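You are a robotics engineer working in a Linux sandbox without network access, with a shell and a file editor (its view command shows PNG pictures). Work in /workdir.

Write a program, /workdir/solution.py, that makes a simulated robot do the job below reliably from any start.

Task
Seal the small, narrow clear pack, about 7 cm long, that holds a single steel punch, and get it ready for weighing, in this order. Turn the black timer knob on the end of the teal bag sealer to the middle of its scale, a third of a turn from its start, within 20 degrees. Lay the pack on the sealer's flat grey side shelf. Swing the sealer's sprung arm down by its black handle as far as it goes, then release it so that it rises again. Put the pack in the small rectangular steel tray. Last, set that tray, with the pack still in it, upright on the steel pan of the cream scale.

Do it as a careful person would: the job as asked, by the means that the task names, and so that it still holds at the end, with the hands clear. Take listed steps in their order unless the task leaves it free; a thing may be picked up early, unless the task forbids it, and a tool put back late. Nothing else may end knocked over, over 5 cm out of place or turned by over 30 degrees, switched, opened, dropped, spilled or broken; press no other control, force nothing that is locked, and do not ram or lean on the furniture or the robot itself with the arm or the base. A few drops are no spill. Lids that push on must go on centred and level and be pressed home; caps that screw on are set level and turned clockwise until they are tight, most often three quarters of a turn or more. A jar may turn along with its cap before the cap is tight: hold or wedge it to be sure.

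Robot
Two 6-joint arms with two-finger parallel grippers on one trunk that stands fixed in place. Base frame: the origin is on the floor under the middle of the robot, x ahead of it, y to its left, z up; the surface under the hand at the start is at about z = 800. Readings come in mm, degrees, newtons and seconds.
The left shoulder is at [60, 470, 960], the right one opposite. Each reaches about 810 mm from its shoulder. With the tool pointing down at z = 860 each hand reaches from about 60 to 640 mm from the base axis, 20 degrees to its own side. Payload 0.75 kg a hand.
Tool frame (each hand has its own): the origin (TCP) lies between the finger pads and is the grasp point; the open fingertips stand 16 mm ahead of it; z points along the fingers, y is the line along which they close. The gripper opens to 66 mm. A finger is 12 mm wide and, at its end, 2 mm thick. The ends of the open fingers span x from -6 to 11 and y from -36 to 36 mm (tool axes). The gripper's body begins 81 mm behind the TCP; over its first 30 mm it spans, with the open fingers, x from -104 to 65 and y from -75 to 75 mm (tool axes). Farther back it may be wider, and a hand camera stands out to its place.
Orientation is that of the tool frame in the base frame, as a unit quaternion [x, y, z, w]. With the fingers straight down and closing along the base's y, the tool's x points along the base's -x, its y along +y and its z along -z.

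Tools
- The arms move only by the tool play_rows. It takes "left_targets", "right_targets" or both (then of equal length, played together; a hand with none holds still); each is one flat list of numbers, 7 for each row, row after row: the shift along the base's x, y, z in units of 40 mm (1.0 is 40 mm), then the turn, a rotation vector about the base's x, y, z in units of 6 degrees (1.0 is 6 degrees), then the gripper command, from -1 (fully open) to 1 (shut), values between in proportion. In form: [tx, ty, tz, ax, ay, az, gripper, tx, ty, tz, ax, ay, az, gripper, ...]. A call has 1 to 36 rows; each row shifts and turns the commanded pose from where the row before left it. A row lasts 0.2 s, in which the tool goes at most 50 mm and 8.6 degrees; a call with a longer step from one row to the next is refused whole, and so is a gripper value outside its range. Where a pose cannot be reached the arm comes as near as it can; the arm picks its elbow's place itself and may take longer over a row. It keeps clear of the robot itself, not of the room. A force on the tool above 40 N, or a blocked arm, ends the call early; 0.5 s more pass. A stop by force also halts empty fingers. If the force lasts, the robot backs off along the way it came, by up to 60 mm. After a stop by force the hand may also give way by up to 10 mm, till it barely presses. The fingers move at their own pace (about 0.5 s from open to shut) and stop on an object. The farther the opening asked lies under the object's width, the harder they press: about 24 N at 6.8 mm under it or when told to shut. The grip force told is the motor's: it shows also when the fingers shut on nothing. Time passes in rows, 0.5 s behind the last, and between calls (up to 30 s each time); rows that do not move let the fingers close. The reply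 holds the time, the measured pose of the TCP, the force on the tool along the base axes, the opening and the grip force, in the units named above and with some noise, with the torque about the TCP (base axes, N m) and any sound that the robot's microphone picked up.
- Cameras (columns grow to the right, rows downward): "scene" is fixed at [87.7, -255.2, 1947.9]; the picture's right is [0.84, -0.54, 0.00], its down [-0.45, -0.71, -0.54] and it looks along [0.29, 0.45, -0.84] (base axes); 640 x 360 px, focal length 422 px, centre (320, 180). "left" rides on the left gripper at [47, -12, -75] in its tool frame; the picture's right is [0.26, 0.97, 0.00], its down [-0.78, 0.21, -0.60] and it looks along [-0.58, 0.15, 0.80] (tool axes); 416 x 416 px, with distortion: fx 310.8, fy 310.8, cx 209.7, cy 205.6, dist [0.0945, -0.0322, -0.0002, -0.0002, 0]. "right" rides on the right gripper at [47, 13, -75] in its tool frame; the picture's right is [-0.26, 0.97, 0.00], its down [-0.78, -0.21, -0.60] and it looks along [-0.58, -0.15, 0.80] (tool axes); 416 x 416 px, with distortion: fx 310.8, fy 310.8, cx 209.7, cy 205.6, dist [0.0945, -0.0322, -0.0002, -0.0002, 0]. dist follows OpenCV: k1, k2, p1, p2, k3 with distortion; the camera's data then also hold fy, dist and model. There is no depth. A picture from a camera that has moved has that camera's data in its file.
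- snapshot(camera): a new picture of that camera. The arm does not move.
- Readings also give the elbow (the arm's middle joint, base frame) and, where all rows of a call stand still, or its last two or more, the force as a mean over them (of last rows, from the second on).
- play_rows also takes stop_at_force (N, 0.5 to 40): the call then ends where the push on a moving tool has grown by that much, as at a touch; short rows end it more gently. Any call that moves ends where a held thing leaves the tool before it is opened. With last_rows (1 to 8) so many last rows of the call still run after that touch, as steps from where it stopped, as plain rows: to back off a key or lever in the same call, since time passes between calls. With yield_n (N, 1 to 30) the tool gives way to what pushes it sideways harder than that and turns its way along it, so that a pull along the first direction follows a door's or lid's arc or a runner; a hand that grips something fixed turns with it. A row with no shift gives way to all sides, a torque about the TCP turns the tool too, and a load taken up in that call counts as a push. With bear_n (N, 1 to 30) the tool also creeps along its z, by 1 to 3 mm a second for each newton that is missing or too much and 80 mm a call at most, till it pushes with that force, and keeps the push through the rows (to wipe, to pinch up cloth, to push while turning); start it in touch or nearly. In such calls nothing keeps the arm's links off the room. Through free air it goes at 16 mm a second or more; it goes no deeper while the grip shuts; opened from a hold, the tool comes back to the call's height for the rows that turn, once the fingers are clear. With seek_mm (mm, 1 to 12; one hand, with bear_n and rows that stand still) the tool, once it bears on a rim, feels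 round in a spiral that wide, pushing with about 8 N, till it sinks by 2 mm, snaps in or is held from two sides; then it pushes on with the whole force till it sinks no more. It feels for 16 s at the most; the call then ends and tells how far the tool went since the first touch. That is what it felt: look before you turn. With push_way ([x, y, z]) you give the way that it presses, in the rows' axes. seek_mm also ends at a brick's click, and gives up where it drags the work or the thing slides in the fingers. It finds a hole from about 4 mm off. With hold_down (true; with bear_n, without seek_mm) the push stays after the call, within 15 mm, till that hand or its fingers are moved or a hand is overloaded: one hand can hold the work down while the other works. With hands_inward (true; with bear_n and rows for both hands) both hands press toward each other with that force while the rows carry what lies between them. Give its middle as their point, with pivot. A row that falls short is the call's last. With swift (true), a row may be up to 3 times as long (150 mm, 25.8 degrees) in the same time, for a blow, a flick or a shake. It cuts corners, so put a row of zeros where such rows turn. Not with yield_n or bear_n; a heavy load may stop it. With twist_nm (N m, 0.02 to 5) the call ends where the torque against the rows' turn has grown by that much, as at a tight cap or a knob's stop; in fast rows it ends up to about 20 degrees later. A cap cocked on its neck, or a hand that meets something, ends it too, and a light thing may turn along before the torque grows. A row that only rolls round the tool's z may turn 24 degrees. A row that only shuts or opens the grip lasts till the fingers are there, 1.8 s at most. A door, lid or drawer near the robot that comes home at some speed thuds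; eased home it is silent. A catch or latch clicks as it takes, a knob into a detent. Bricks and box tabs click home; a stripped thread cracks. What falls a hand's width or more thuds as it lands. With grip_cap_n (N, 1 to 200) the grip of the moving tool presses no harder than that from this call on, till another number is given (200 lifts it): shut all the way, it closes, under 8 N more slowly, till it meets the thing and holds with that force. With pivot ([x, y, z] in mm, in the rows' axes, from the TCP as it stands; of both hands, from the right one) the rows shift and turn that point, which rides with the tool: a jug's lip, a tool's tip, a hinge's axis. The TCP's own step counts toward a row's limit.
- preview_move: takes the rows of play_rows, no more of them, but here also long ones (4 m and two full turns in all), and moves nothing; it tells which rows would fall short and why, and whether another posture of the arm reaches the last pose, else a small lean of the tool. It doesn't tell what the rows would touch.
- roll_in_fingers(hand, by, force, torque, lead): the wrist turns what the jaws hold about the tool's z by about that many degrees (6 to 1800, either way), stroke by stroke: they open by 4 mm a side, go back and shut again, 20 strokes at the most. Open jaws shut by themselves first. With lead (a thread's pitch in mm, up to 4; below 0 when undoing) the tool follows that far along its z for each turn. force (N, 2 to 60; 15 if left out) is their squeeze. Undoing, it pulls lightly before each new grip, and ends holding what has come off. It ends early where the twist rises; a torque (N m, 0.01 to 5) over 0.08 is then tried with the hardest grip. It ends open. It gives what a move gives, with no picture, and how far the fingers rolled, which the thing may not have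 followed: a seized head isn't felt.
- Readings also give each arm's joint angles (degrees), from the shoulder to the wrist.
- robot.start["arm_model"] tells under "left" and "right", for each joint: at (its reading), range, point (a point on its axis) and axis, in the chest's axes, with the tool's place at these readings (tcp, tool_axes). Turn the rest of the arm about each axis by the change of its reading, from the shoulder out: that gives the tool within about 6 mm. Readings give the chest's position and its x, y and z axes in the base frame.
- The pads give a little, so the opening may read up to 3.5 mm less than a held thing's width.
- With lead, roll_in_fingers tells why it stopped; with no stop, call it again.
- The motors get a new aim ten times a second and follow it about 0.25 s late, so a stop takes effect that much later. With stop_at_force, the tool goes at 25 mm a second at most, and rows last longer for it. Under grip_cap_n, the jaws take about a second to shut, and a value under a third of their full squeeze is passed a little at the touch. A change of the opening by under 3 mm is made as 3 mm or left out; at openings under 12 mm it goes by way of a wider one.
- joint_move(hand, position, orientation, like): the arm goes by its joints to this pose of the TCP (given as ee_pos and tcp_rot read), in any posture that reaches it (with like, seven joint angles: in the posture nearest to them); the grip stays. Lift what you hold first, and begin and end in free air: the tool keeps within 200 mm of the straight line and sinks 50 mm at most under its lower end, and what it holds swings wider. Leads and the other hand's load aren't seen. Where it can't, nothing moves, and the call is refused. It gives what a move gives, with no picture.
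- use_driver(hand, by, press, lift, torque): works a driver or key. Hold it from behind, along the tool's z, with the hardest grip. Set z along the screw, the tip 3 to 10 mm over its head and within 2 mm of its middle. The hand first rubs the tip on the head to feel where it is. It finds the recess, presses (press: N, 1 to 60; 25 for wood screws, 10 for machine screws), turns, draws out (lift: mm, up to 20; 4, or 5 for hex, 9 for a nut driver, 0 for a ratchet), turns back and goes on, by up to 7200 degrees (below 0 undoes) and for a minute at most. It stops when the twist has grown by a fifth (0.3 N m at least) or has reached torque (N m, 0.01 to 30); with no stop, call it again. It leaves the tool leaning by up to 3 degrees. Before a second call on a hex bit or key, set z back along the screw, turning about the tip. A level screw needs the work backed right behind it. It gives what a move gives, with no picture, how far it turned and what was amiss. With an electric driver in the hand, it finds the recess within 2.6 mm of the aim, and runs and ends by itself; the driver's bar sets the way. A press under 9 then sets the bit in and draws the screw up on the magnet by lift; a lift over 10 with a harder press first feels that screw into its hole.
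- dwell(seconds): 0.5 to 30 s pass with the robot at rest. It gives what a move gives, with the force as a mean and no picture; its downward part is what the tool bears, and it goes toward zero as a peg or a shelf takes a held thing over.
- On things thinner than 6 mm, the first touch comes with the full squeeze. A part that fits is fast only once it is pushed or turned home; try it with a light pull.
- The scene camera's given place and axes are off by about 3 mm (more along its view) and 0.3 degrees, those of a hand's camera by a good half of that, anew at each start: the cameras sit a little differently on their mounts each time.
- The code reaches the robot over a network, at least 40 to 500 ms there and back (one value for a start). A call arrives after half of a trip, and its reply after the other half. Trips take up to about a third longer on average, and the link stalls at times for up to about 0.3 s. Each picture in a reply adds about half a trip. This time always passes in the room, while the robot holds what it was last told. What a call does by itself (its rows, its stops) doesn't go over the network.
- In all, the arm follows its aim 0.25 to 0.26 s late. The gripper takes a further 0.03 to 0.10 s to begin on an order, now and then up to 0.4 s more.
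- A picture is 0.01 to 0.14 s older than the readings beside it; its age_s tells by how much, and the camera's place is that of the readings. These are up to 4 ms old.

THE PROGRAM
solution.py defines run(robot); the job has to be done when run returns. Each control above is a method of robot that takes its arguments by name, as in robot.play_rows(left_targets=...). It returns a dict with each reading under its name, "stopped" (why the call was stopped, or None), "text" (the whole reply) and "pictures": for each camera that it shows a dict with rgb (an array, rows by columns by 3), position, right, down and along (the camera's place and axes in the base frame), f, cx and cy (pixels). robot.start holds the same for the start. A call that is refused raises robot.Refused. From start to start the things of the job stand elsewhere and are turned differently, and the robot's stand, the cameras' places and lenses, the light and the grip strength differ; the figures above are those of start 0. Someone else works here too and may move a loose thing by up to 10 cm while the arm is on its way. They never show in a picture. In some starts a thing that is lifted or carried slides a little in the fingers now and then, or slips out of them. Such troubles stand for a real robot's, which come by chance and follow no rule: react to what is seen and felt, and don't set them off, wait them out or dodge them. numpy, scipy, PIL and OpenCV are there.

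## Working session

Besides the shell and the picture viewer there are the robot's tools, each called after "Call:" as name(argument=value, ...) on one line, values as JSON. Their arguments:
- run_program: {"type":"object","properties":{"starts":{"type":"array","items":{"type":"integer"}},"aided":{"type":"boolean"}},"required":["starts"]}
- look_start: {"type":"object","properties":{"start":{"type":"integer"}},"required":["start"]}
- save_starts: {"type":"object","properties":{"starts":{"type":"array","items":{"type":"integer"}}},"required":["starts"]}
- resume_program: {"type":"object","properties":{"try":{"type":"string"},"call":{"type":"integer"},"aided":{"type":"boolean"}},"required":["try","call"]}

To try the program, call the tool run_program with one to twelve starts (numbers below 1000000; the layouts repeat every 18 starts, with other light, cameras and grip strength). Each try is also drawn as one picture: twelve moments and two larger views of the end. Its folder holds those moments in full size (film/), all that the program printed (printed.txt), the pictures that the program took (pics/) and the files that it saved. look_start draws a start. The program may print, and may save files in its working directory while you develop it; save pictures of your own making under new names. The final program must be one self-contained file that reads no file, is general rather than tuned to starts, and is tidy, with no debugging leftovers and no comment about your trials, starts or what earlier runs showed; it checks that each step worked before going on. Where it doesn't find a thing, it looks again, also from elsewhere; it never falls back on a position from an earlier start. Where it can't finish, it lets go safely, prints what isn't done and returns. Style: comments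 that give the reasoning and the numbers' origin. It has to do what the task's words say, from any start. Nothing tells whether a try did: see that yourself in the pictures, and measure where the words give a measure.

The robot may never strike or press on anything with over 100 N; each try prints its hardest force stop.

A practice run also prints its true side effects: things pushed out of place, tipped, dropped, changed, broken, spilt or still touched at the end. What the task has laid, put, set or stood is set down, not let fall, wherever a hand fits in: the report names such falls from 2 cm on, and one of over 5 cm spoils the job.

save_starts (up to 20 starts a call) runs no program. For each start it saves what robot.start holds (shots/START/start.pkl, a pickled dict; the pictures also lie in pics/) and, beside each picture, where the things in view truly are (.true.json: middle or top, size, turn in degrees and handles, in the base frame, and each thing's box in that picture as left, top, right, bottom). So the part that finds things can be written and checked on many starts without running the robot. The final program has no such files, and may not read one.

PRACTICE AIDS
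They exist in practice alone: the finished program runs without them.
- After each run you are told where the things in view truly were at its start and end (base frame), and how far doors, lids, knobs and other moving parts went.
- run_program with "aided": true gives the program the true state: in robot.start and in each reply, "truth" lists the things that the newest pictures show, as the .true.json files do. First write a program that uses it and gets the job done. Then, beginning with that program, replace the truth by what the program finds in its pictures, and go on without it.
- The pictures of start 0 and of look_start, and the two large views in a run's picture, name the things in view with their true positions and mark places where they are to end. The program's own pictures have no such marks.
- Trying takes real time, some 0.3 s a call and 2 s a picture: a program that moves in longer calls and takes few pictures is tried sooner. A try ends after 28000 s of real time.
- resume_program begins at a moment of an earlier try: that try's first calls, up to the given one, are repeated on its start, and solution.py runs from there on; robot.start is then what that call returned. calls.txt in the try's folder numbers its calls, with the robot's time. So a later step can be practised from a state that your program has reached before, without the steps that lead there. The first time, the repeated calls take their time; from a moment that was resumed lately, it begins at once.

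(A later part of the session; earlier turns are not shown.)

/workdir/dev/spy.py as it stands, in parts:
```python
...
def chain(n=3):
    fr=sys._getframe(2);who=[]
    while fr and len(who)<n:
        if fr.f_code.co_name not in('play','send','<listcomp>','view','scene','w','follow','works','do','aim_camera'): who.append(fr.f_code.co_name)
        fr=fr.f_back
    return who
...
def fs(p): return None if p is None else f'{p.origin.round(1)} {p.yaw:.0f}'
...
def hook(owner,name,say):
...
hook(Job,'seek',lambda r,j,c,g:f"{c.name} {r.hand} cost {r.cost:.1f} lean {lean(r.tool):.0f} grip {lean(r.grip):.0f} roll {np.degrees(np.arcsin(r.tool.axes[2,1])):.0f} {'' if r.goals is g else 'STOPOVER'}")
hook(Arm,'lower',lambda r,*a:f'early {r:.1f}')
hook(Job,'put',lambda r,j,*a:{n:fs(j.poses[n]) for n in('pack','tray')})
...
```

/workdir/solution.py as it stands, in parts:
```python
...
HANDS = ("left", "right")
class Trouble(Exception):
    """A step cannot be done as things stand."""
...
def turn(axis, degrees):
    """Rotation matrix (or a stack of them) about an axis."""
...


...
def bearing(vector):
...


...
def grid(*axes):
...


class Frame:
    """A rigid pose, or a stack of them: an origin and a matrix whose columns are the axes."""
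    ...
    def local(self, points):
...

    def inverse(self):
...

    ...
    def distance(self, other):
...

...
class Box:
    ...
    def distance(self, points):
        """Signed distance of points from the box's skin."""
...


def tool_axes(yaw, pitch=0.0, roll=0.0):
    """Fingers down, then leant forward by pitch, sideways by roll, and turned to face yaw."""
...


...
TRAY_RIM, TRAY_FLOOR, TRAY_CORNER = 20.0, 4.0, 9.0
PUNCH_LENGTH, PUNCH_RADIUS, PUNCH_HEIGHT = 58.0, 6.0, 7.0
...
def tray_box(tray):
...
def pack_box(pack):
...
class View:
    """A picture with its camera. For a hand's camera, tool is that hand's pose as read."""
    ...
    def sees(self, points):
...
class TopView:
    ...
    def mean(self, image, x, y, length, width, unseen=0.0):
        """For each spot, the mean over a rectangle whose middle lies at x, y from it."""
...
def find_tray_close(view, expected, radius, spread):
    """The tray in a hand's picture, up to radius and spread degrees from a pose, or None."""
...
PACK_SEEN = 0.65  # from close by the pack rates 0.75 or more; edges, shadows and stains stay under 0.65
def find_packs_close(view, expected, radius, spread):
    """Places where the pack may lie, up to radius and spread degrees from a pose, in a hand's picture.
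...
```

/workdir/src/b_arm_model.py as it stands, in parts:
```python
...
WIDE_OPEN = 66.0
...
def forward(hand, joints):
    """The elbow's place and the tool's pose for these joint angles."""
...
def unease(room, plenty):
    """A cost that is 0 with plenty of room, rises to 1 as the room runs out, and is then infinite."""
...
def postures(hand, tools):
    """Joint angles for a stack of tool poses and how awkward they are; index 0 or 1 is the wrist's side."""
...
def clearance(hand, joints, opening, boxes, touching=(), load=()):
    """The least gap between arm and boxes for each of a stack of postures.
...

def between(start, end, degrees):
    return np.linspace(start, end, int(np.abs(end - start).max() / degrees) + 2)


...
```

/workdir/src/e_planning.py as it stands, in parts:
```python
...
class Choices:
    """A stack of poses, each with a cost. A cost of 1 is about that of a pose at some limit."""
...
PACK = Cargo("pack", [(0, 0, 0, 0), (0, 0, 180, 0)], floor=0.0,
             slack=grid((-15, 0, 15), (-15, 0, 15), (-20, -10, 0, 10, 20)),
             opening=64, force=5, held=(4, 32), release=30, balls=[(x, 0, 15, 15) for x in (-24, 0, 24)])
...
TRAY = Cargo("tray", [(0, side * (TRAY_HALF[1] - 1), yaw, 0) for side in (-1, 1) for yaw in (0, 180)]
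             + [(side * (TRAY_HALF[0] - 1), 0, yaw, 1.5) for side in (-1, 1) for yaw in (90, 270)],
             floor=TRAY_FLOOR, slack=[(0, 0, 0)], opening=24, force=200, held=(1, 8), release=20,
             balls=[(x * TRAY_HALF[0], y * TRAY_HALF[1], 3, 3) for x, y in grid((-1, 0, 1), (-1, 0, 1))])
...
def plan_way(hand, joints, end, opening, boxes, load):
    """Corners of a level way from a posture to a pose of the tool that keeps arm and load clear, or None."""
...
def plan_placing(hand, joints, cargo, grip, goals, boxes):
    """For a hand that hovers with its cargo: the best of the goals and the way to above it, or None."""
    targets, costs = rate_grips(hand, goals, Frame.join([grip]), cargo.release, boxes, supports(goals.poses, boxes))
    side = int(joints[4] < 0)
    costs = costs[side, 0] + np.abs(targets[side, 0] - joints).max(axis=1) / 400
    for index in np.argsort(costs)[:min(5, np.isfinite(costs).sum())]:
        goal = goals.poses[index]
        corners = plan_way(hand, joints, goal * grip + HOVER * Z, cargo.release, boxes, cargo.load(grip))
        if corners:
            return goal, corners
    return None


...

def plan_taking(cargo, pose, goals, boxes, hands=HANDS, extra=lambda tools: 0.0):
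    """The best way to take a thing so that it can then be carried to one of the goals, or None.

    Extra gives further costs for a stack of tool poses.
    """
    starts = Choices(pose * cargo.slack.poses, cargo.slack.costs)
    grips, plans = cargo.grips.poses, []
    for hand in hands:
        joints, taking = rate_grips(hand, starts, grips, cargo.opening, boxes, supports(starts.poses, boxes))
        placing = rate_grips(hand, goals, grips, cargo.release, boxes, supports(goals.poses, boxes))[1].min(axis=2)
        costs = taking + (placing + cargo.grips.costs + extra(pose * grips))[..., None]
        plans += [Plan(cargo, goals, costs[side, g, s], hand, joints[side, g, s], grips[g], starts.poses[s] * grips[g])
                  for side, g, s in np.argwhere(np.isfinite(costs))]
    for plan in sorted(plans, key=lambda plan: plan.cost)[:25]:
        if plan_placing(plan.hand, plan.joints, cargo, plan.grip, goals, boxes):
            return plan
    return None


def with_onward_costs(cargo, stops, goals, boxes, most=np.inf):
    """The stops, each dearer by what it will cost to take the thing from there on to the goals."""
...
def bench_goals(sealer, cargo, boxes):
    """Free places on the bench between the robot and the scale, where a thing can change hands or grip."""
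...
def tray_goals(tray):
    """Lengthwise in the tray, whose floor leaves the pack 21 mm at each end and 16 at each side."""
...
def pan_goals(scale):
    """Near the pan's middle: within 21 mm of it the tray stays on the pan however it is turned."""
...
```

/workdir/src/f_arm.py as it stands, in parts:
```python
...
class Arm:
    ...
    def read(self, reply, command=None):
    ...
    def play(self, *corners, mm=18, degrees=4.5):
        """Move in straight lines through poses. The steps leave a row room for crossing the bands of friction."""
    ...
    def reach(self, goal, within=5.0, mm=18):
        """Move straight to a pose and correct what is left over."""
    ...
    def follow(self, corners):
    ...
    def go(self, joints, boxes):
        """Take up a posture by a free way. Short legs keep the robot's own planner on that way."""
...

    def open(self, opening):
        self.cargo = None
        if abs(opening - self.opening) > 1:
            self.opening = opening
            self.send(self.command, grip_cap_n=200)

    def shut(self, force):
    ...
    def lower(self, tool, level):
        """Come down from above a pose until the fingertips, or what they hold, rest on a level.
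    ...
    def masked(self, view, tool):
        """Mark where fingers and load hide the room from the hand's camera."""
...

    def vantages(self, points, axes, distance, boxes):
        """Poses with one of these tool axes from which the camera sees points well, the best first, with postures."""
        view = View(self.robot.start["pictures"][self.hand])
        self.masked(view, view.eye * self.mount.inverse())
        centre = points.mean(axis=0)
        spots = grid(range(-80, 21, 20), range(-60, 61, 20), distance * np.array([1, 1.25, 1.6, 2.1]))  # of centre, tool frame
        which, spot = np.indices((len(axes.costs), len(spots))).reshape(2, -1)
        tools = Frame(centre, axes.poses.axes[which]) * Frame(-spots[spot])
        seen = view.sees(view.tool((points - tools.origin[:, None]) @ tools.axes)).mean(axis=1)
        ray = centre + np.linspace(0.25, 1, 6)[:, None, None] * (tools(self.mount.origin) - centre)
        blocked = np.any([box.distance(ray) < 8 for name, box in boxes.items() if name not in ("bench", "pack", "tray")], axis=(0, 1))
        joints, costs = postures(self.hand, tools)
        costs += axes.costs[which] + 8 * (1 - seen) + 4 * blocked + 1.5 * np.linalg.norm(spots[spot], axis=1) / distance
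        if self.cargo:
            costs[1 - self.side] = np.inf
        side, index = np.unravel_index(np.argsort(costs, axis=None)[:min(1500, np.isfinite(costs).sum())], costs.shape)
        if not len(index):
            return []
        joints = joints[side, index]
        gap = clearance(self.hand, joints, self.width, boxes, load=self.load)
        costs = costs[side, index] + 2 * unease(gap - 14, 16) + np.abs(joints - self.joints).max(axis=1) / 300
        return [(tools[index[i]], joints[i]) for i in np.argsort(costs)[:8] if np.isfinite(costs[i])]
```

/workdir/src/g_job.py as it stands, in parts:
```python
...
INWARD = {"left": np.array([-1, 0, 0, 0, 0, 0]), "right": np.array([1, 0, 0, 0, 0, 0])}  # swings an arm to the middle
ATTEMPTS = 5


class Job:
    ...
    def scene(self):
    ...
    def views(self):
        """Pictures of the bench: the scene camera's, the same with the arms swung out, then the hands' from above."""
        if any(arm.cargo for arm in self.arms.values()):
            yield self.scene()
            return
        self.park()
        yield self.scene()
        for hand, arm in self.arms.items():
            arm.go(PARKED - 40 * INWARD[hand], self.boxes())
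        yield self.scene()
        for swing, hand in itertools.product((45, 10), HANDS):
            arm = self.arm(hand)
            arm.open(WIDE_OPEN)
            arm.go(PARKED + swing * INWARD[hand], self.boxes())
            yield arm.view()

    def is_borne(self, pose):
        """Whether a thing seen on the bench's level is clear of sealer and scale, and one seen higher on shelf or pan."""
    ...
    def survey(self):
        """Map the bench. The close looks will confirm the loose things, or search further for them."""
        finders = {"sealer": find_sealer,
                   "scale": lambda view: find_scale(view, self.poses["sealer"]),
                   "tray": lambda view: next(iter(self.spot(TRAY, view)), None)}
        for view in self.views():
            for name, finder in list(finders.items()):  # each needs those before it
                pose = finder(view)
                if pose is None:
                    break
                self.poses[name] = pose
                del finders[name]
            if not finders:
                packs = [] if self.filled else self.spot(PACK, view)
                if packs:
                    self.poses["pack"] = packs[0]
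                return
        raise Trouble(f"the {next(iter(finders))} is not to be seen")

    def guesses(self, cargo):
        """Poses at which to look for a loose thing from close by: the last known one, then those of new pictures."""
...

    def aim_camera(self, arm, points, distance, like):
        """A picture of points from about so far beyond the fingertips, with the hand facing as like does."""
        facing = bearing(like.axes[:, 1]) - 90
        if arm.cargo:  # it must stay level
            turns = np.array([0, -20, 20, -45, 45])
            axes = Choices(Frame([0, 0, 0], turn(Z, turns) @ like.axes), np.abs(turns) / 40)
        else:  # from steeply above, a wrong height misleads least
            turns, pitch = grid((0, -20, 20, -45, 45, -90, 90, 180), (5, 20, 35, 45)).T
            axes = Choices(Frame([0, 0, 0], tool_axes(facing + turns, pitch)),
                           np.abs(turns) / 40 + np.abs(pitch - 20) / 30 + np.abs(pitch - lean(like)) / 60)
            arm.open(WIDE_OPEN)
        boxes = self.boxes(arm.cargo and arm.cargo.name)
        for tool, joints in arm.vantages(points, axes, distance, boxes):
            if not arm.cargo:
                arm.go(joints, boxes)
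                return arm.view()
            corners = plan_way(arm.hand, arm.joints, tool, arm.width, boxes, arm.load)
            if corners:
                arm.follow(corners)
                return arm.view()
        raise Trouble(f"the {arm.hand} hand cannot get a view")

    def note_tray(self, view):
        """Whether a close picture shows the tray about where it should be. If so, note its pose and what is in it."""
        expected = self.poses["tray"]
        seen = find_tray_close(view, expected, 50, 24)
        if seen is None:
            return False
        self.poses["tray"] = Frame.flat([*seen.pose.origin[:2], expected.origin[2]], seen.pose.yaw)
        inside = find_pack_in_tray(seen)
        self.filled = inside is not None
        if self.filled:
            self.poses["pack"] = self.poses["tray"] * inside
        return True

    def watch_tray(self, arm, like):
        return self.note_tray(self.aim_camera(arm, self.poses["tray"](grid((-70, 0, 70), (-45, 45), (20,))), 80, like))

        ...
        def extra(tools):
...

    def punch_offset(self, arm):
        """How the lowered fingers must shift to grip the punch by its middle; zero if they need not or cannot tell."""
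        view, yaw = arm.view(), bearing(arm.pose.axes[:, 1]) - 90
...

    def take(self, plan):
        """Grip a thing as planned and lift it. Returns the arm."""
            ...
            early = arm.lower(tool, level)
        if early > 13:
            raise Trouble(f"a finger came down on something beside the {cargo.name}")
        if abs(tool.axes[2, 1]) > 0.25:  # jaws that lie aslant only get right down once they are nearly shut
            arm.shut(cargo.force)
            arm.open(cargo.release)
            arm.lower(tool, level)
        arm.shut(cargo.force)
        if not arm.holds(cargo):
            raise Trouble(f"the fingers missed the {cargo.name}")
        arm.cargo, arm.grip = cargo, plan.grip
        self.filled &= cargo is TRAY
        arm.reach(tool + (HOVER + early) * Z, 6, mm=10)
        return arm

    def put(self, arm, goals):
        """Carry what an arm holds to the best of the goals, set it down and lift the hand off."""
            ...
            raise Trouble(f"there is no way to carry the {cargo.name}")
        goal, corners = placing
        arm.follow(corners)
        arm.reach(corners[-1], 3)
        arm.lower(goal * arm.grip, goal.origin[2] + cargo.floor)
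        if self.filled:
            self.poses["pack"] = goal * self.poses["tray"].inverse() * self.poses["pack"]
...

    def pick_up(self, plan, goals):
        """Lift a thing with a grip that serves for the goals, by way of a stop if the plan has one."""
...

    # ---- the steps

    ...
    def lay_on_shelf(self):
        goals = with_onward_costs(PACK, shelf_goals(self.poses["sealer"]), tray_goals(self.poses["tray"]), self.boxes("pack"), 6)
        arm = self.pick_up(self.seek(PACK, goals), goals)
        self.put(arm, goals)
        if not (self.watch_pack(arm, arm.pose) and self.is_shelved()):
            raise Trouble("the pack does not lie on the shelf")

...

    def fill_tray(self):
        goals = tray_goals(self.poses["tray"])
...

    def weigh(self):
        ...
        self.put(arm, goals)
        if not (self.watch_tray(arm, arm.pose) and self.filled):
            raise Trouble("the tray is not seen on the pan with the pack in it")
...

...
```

```bash
cd /workdir; mkdir -p bak; cp -r src bak/src_011; python3 - <<'EOF'
import re
def sub(path, old, new, count=1):
    s=open(path).read()
    assert s.count(old)>=1, (path, old[:60])
    open(path,'w').write(s.replace(old,new,count))

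# ---- planning
sub('src/b_arm_model.py','''def between(start, end, degrees):''','''def unlike(joints, like):
    """By how much postures differ, in the joints whose errors move the fingertips."""
    return np.abs(joints - like)[..., :5].max(axis=-1)


def between(start, end, degrees):''')
sub('src/e_planning.py','''    """For a hand that hovers with its cargo: the best of the goals and the way to above it, or None."""''',
'''    """For a hand that hovers with its cargo: the best of the goals, the posture above it and the way there; or None."""''')
sub('src/e_planning.py','''            return goal, corners
''','''            return goal, targets[side, 0, index], corners
''')
sub('src/e_planning.py','''def plan_taking(cargo, pose, goals, boxes, hands=HANDS, extra=lambda tools: 0.0):
    """The best way to take a thing so that it can then be carried to one of the goals, or None.

    Extra gives further costs for a stack of tool poses.
    """''','''def plan_taking(cargo, pose, goals, boxes, likes, grip_costs):
    """The best way to take a thing so that it can then be carried to one of the goals, or None.

    Likes names the hands that may do it, each with None or a posture to stay near.
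    """''')
sub('src/e_planning.py','''    for hand in hands:
        joints, taking''','''    for hand, like in likes.items():
        joints, taking''')
sub('src/e_planning.py','''        costs = taking + (placing + cargo.grips.costs + extra(pose * grips))[..., None]
''','''        costs = taking + (placing + grip_costs)[..., None] + (0 if like is None else unlike(joints, like) / 60)
''')

# ---- arm
s=open('src/f_arm.py').read()
i=s.index('    def vantages(')
s=s[:i]+'''    def vantages(self, points, axes, distance, boxes, like):
        """Poses with one of these tool axes from which the camera sees points well, the best first, with postures.

        The hand's error changes with its posture, so they keep near like. And they look down steeply,
        for then a wrong height misleads least.
        """
        view = View(self.robot.start["pictures"][self.hand])
        self.masked(view, view.eye * self.mount.inverse())
        centre = points.mean(axis=0)
        spots = grid(range(-80, 41, 15), range(-60, 61, 20), distance * np.array([1, 1.25, 1.6, 2.1]))  # of centre, tool frame
        which, spot = np.indices((len(axes.costs), len(spots))).reshape(2, -1)
        tools = Frame(centre, axes.poses.axes[which]) * Frame(-spots[spot])
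        seen = view.sees(view.tool((points - tools.origin[:, None]) @ tools.axes)).mean(axis=1)
        rays = tools(self.mount.origin) - centre
        sight = centre + np.linspace(0.25, 1, 6)[:, None, None] * rays
        blocked = np.any([box.distance(sight) < 8 for name, box in boxes.items() if name not in ("bench", "pack", "tray")], axis=(0, 1))
        grazing = np.hypot(rays[:, 0], rays[:, 1]) / np.maximum(rays[:, 2], 1)
        joints, costs = postures(self.hand, tools)
        costs += axes.costs[which] + 8 * (1 - seen) + 4 * blocked + grazing + 1.5 * np.linalg.norm(spots[spot], axis=1) / distance
        costs += unlike(joints, like) / 50
        if self.cargo:
            costs[1 - self.side] = np.inf
        side, index = np.unravel_index(np.argsort(costs, axis=None)[:min(1500, np.isfinite(costs).sum())], costs.shape)
        if not len(index):
            return []
        joints = joints[side, index]
        costs = costs[side, index] + 2 * unease(clearance(self.hand, joints, self.width, boxes, load=self.load) - 14, 16)
        return [(tools[index[i]], joints[i]) for i in np.argsort(costs)[:8] if np.isfinite(costs[i])]
'''
open('src/f_arm.py','w').write(s)

# ---- job
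p='src/g_job.py'
sub(p,'''        if any(arm.cargo for arm in self.arms.values()):
            yield self.scene()
            return
''','')
sub(p,'''                packs = [] if self.filled else self.spot(PACK, view)
                if packs:
                    self.poses["pack"] = packs[0]
                return
''','''                for pose in self.spot(PACK, view):
                    self.poses.setdefault("pack", pose)
                return
''')
s=open(p).read()
i=s.index('    def aim_camera(');j=s.index('    def note_tray(')
s=s[:i]+'''    def close_views(self, arm, points, distance, like):
        """Pictures of points, from about so far beyond the fingertips in a posture near like, then from elsewhere."""
        tool, boxes = forward(arm.hand, like)[1], self.boxes(arm.cargo and arm.cargo.name)
        turns, pitch = grid((0, -20, 20, -45, 45, -90, 90), (0,) if arm.cargo else (5, 15, 25, 35, 45)).T
        if arm.cargo:  # it must stay level
            axes = turn(Z, turns) @ tool.axes
        else:
            axes = tool_axes(bearing(tool.axes[:, 1]) - 90 + turns, pitch)
            arm.open(WIDE_OPEN)
        for farther, aside in ((1, 0), (1.5, 30)):
            choices = Choices(Frame([0, 0, 0], axes), np.abs(np.abs(turns) - aside) / 40)
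            if any(arm.gets_to(*vantage, boxes) for vantage in arm.vantages(points, choices, farther * distance, boxes, like)):
                yield arm.view()

'''+s[j:]
i=s.index('    def watch_tray(');j=s.index('    def punch_offset(')
s=s[:i]+'''    def note_pack(self, view):
        """Whether a close picture shows the pack about where it should be. If so, note its pose."""
        expected, self.filled = self.poses["pack"], False
        if expected.distance(self.poses["tray"]) < 120 and self.note_tray(view) and self.filled:
            return True
        for rating, pose in find_packs_close(view, expected, 50, 40):
            if rating > PACK_SEEN and self.is_borne(pose):
                self.poses["pack"] = pose
                return True
        return False

    def watch_tray(self, arm, like):
        outline = self.poses["tray"](grid((-70, 0, 70), (-45, 45), (TRAY_RIM,)))
        return any(map(self.note_tray, self.close_views(arm, outline, 80, like)))

    def watch_pack(self, arm, like):
        outline = self.poses["pack"](grid((-45, 0, 45), (-25, 25), (PUNCH_HEIGHT,)))
        return any(map(self.note_pack, self.close_views(arm, outline, 60, like)))

    def tray_has_moved(self, arm, like):
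        """Whether the tray shows to be elsewhere. Past the pack in its fingers a hand sees one end of it, and roughly."""
        tray = self.poses["tray"]
        near = np.sign(tray.local(forward(arm.hand, like)[1](arm.mount.origin))[0])
        for view in self.close_views(arm, tray(grid(near * np.array([20, 45, 72]), (-45, 45), (TRAY_RIM,))), 55, like):
            seen = find_tray_close(view, tray, 50, 24)
            if seen:
                return np.hypot(*tray.local(seen.pose.origin)[:2]) > 30
        return any(45 < pose.distance(tray) < 150 for pose in self.spot(TRAY, self.scene())[:1])

    # ---- carrying

    def plan(self, cargo, goals, likes=dict.fromkeys(HANDS)):
        pose, costs = self.poses[cargo.name], cargo.grips.costs
        if cargo is TRAY and self.filled:  # the wall that leaves the inner finger most room
            room = pack_box(self.poses["pack"]).distance((pose * cargo.grips.poses)([0, 0, 14]))
            costs = costs + 2 * np.clip(1 - room / 20, 0, 2) ** 2
        return plan_taking(cargo, pose, goals, self.boxes("pack", cargo.name), likes, costs)

    def plan_with_stop(self, cargo, goals):
        """A plan for the goals or, where no one grip will do for that, for a stop on the way."""
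        boxes = self.boxes("pack", cargo.name)
        return self.plan(cargo, goals) or self.plan(
            cargo, with_onward_costs(cargo, bench_goals(self.poses["sealer"], cargo, boxes), goals, boxes))

    def seek(self, cargo, goals):
        """Find a loose thing, see it from close by with the hand that is to take it, and return that hand's plan."""
        watch = self.watch_pack if cargo is PACK else self.watch_tray
        for self.poses[cargo.name] in self.guesses(cargo):
            for _ in range(3):
                believed, first = self.poses[cargo.name], self.plan_with_stop(cargo, goals)
                if first is None or not watch(self.arm(first.hand), first.joints):
                    break
                # A look holds for postures near its own only, since the hand's error changes with them.
                plan = self.plan(cargo, first.goals, {first.hand: first.joints})
                if plan and unlike(plan.joints, first.joints) < 50 and self.poses[cargo.name].distance(believed) < 40:
                    return plan
        raise Trouble(f"the {cargo.name} is not to be found where a hand can take it")

    def prepare(self, cargo, goals):
        """As seek, but a thing that needs a stop on its way to the goals is first brought there."""
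        for _ in range(3):
            plan = self.seek(cargo, goals)
            if plan.goals is goals:
                return plan
            self.put(self.take(plan), plan.goals)
        raise Trouble(f"no grip brings the {cargo.name} to its place")

'''+s[j:]
i=s.index('    def pick_up(');j=s.index('    # ---- the steps')
s=s[:i]+s[j:]
i=s.index('    def fill_tray(');j=s.index('        if not (self.watch_tray(arm, arm.pose)')
s=s[:i]+'''    def seek_room(self, plan):
        """Find the tray and see it from close by, in about the posture in which a plan lays the pack in it."""
        for self.poses["tray"] in self.guesses(TRAY):
            placing = plan_placing(plan.hand, plan.joints, PACK, plan.grip, tray_goals(self.poses["tray"]), self.boxes("pack"))
            if placing and self.watch_tray(self.arm(plan.hand), placing[1]):
                return placing[1]
        raise Trouble("the tray is not to be found where the pack can be brought")

    def fill_tray(self):
        plan = self.prepare(PACK, tray_goals(self.poses["tray"]))
        if not self.filled:
            above = self.seek_room(plan)
            goals = tray_goals(self.poses["tray"])
            arm = self.take(self.prepare(PACK, goals))
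            if self.tray_has_moved(arm, above):
                raise Trouble("the tray has been moved")
            self.put(arm, goals)
        self.seek(TRAY, pan_goals(self.poses["scale"]))
        if not self.filled:
            raise Trouble("the pack does not lie in the tray")

    def weigh(self):
        if not self.filled:
            self.fill_tray()
        goals = pan_goals(self.poses["scale"])
        plan = self.prepare(TRAY, goals)
        if not self.filled:
            raise Trouble("the pack is no longer in the tray")
        arm = self.take(plan)
        self.put(arm, goals)
'''+s[j:]
s=s.replace('self.watch_tray(arm, arm.pose)','self.watch_tray(arm, arm.joints)').replace('self.watch_pack(arm, arm.pose)','self.watch_pack(arm, arm.joints)')
s=s.replace('arm = self.pick_up(self.seek(PACK, goals), goals)','arm = self.take(self.prepare(PACK, goals))')
s=s.replace('goal, corners = placing','goal, _, corners = placing')
open(p,'w').write(s)
sub(p,'''        if abs(tool.axes[2, 1]) > 0.25:  # jaws that lie aslant only get right down once they are nearly shut
            arm.shut(cargo.force)
            arm.open(cargo.release)
            arm.lower(tool, level)
        arm.shut(cargo.force)
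''','''        arm.shut(cargo.force)
        caught = arm.width > cargo.held[1]  # as a finger is that has come down just beyond the shelf's rim
        if caught:
            arm.play(arm.pose + 6 * Z)
            arm.shut(cargo.force)
        if caught or abs(tool.axes[2, 1]) > 0.25:  # jaws that lie aslant only get right down once they are nearly shut
            arm.open(cargo.release)
            arm.lower(tool, level)
            arm.shut(cargo.force)
''')
sub(p,'''        arm.lower(goal * arm.grip, goal.origin[2] + cargo.floor)
''','''        early = arm.lower(goal * arm.grip, goal.origin[2] + cargo.floor)
        if cargo is PACK and early > TOO_EARLY:  # the tray droops in the fingers, so it may well touch early
            arm.reach(corners[-1] + early * Z, 8, mm=10)
            raise Trouble("the pack came down on something")
''')
sub(p,'if early > 13:','if early > TOO_EARLY:')
sub(p,'ATTEMPTS = 5\n','ATTEMPTS = 6\nTOO_EARLY = 13.0  # heights read up to 9 mm wrong, and a lowered hand meets the tray\'s rim 16 mm before its floor\n')
sub('src/f_arm.py','''    def open(self, opening):''','''    def gets_to(self, tool, joints, boxes):
        """Go to a pose with its posture; with cargo, only if there is a level way. Returns whether it did."""
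        if not self.cargo:
            self.go(joints, boxes)
            return True
        corners = plan_way(self.hand, self.joints, tool, self.width, boxes, self.load)
        self.follow(corners or [])
        return bool(corners)

    def open(self, opening):''')
sub('dev/spy.py',"'works','do','aim_camera')","'works','do','close_views','gets_to','<genexpr>')")
sub('dev/spy.py',"hook(Arm,'lower'","hook(Job,'tray_has_moved',lambda r,j,*a:(r,fs(j.poses['tray'])))\nhook(Arm,'lower'")
EOF
cat src/*.py dev/spy.py > solution.py; python3 -c "import solution"; grep -h "lower early" -B1 runs/011*/printed.txt | grep -A1 "<put" | grep early | tr '\n' ' '
```

```text
   > lower early -4.8    > lower early 5.0    > lower early 15.5    > lower early 0.7    > lower early 2.4    > lower early 4.4    > lower early 3.6    > lower early 1.0    > lower early 6.7    > lower early -4.9    > lower early -0.8    > lower early 2.8 
```

```bash
cd /workdir; python3 - <<'EOF'
p='src/g_job.py';s=open(p).read()
s=s.replace('''        if cargo is PACK and early > TOO_EARLY:  # the tray droops in the fingers, so it may well touch early
            arm.reach(corners[-1] + early * Z, 8, mm=10)
            raise Trouble("the pack came down on something")
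''','''        if cargo is PACK and early > TOO_EARLY and tray_box(self.poses["tray"]).distance(goal.origin) < 0:
            arm.reach(corners[-1] + early * Z, 8, mm=10)
            raise Trouble("the pack came down on the tray's rim")
''')
open(p,'w').write(s)
EOF
cat src/*.py dev/spy.py > solution.py; python3 -c "import solution"
```

```text
(no output)
```

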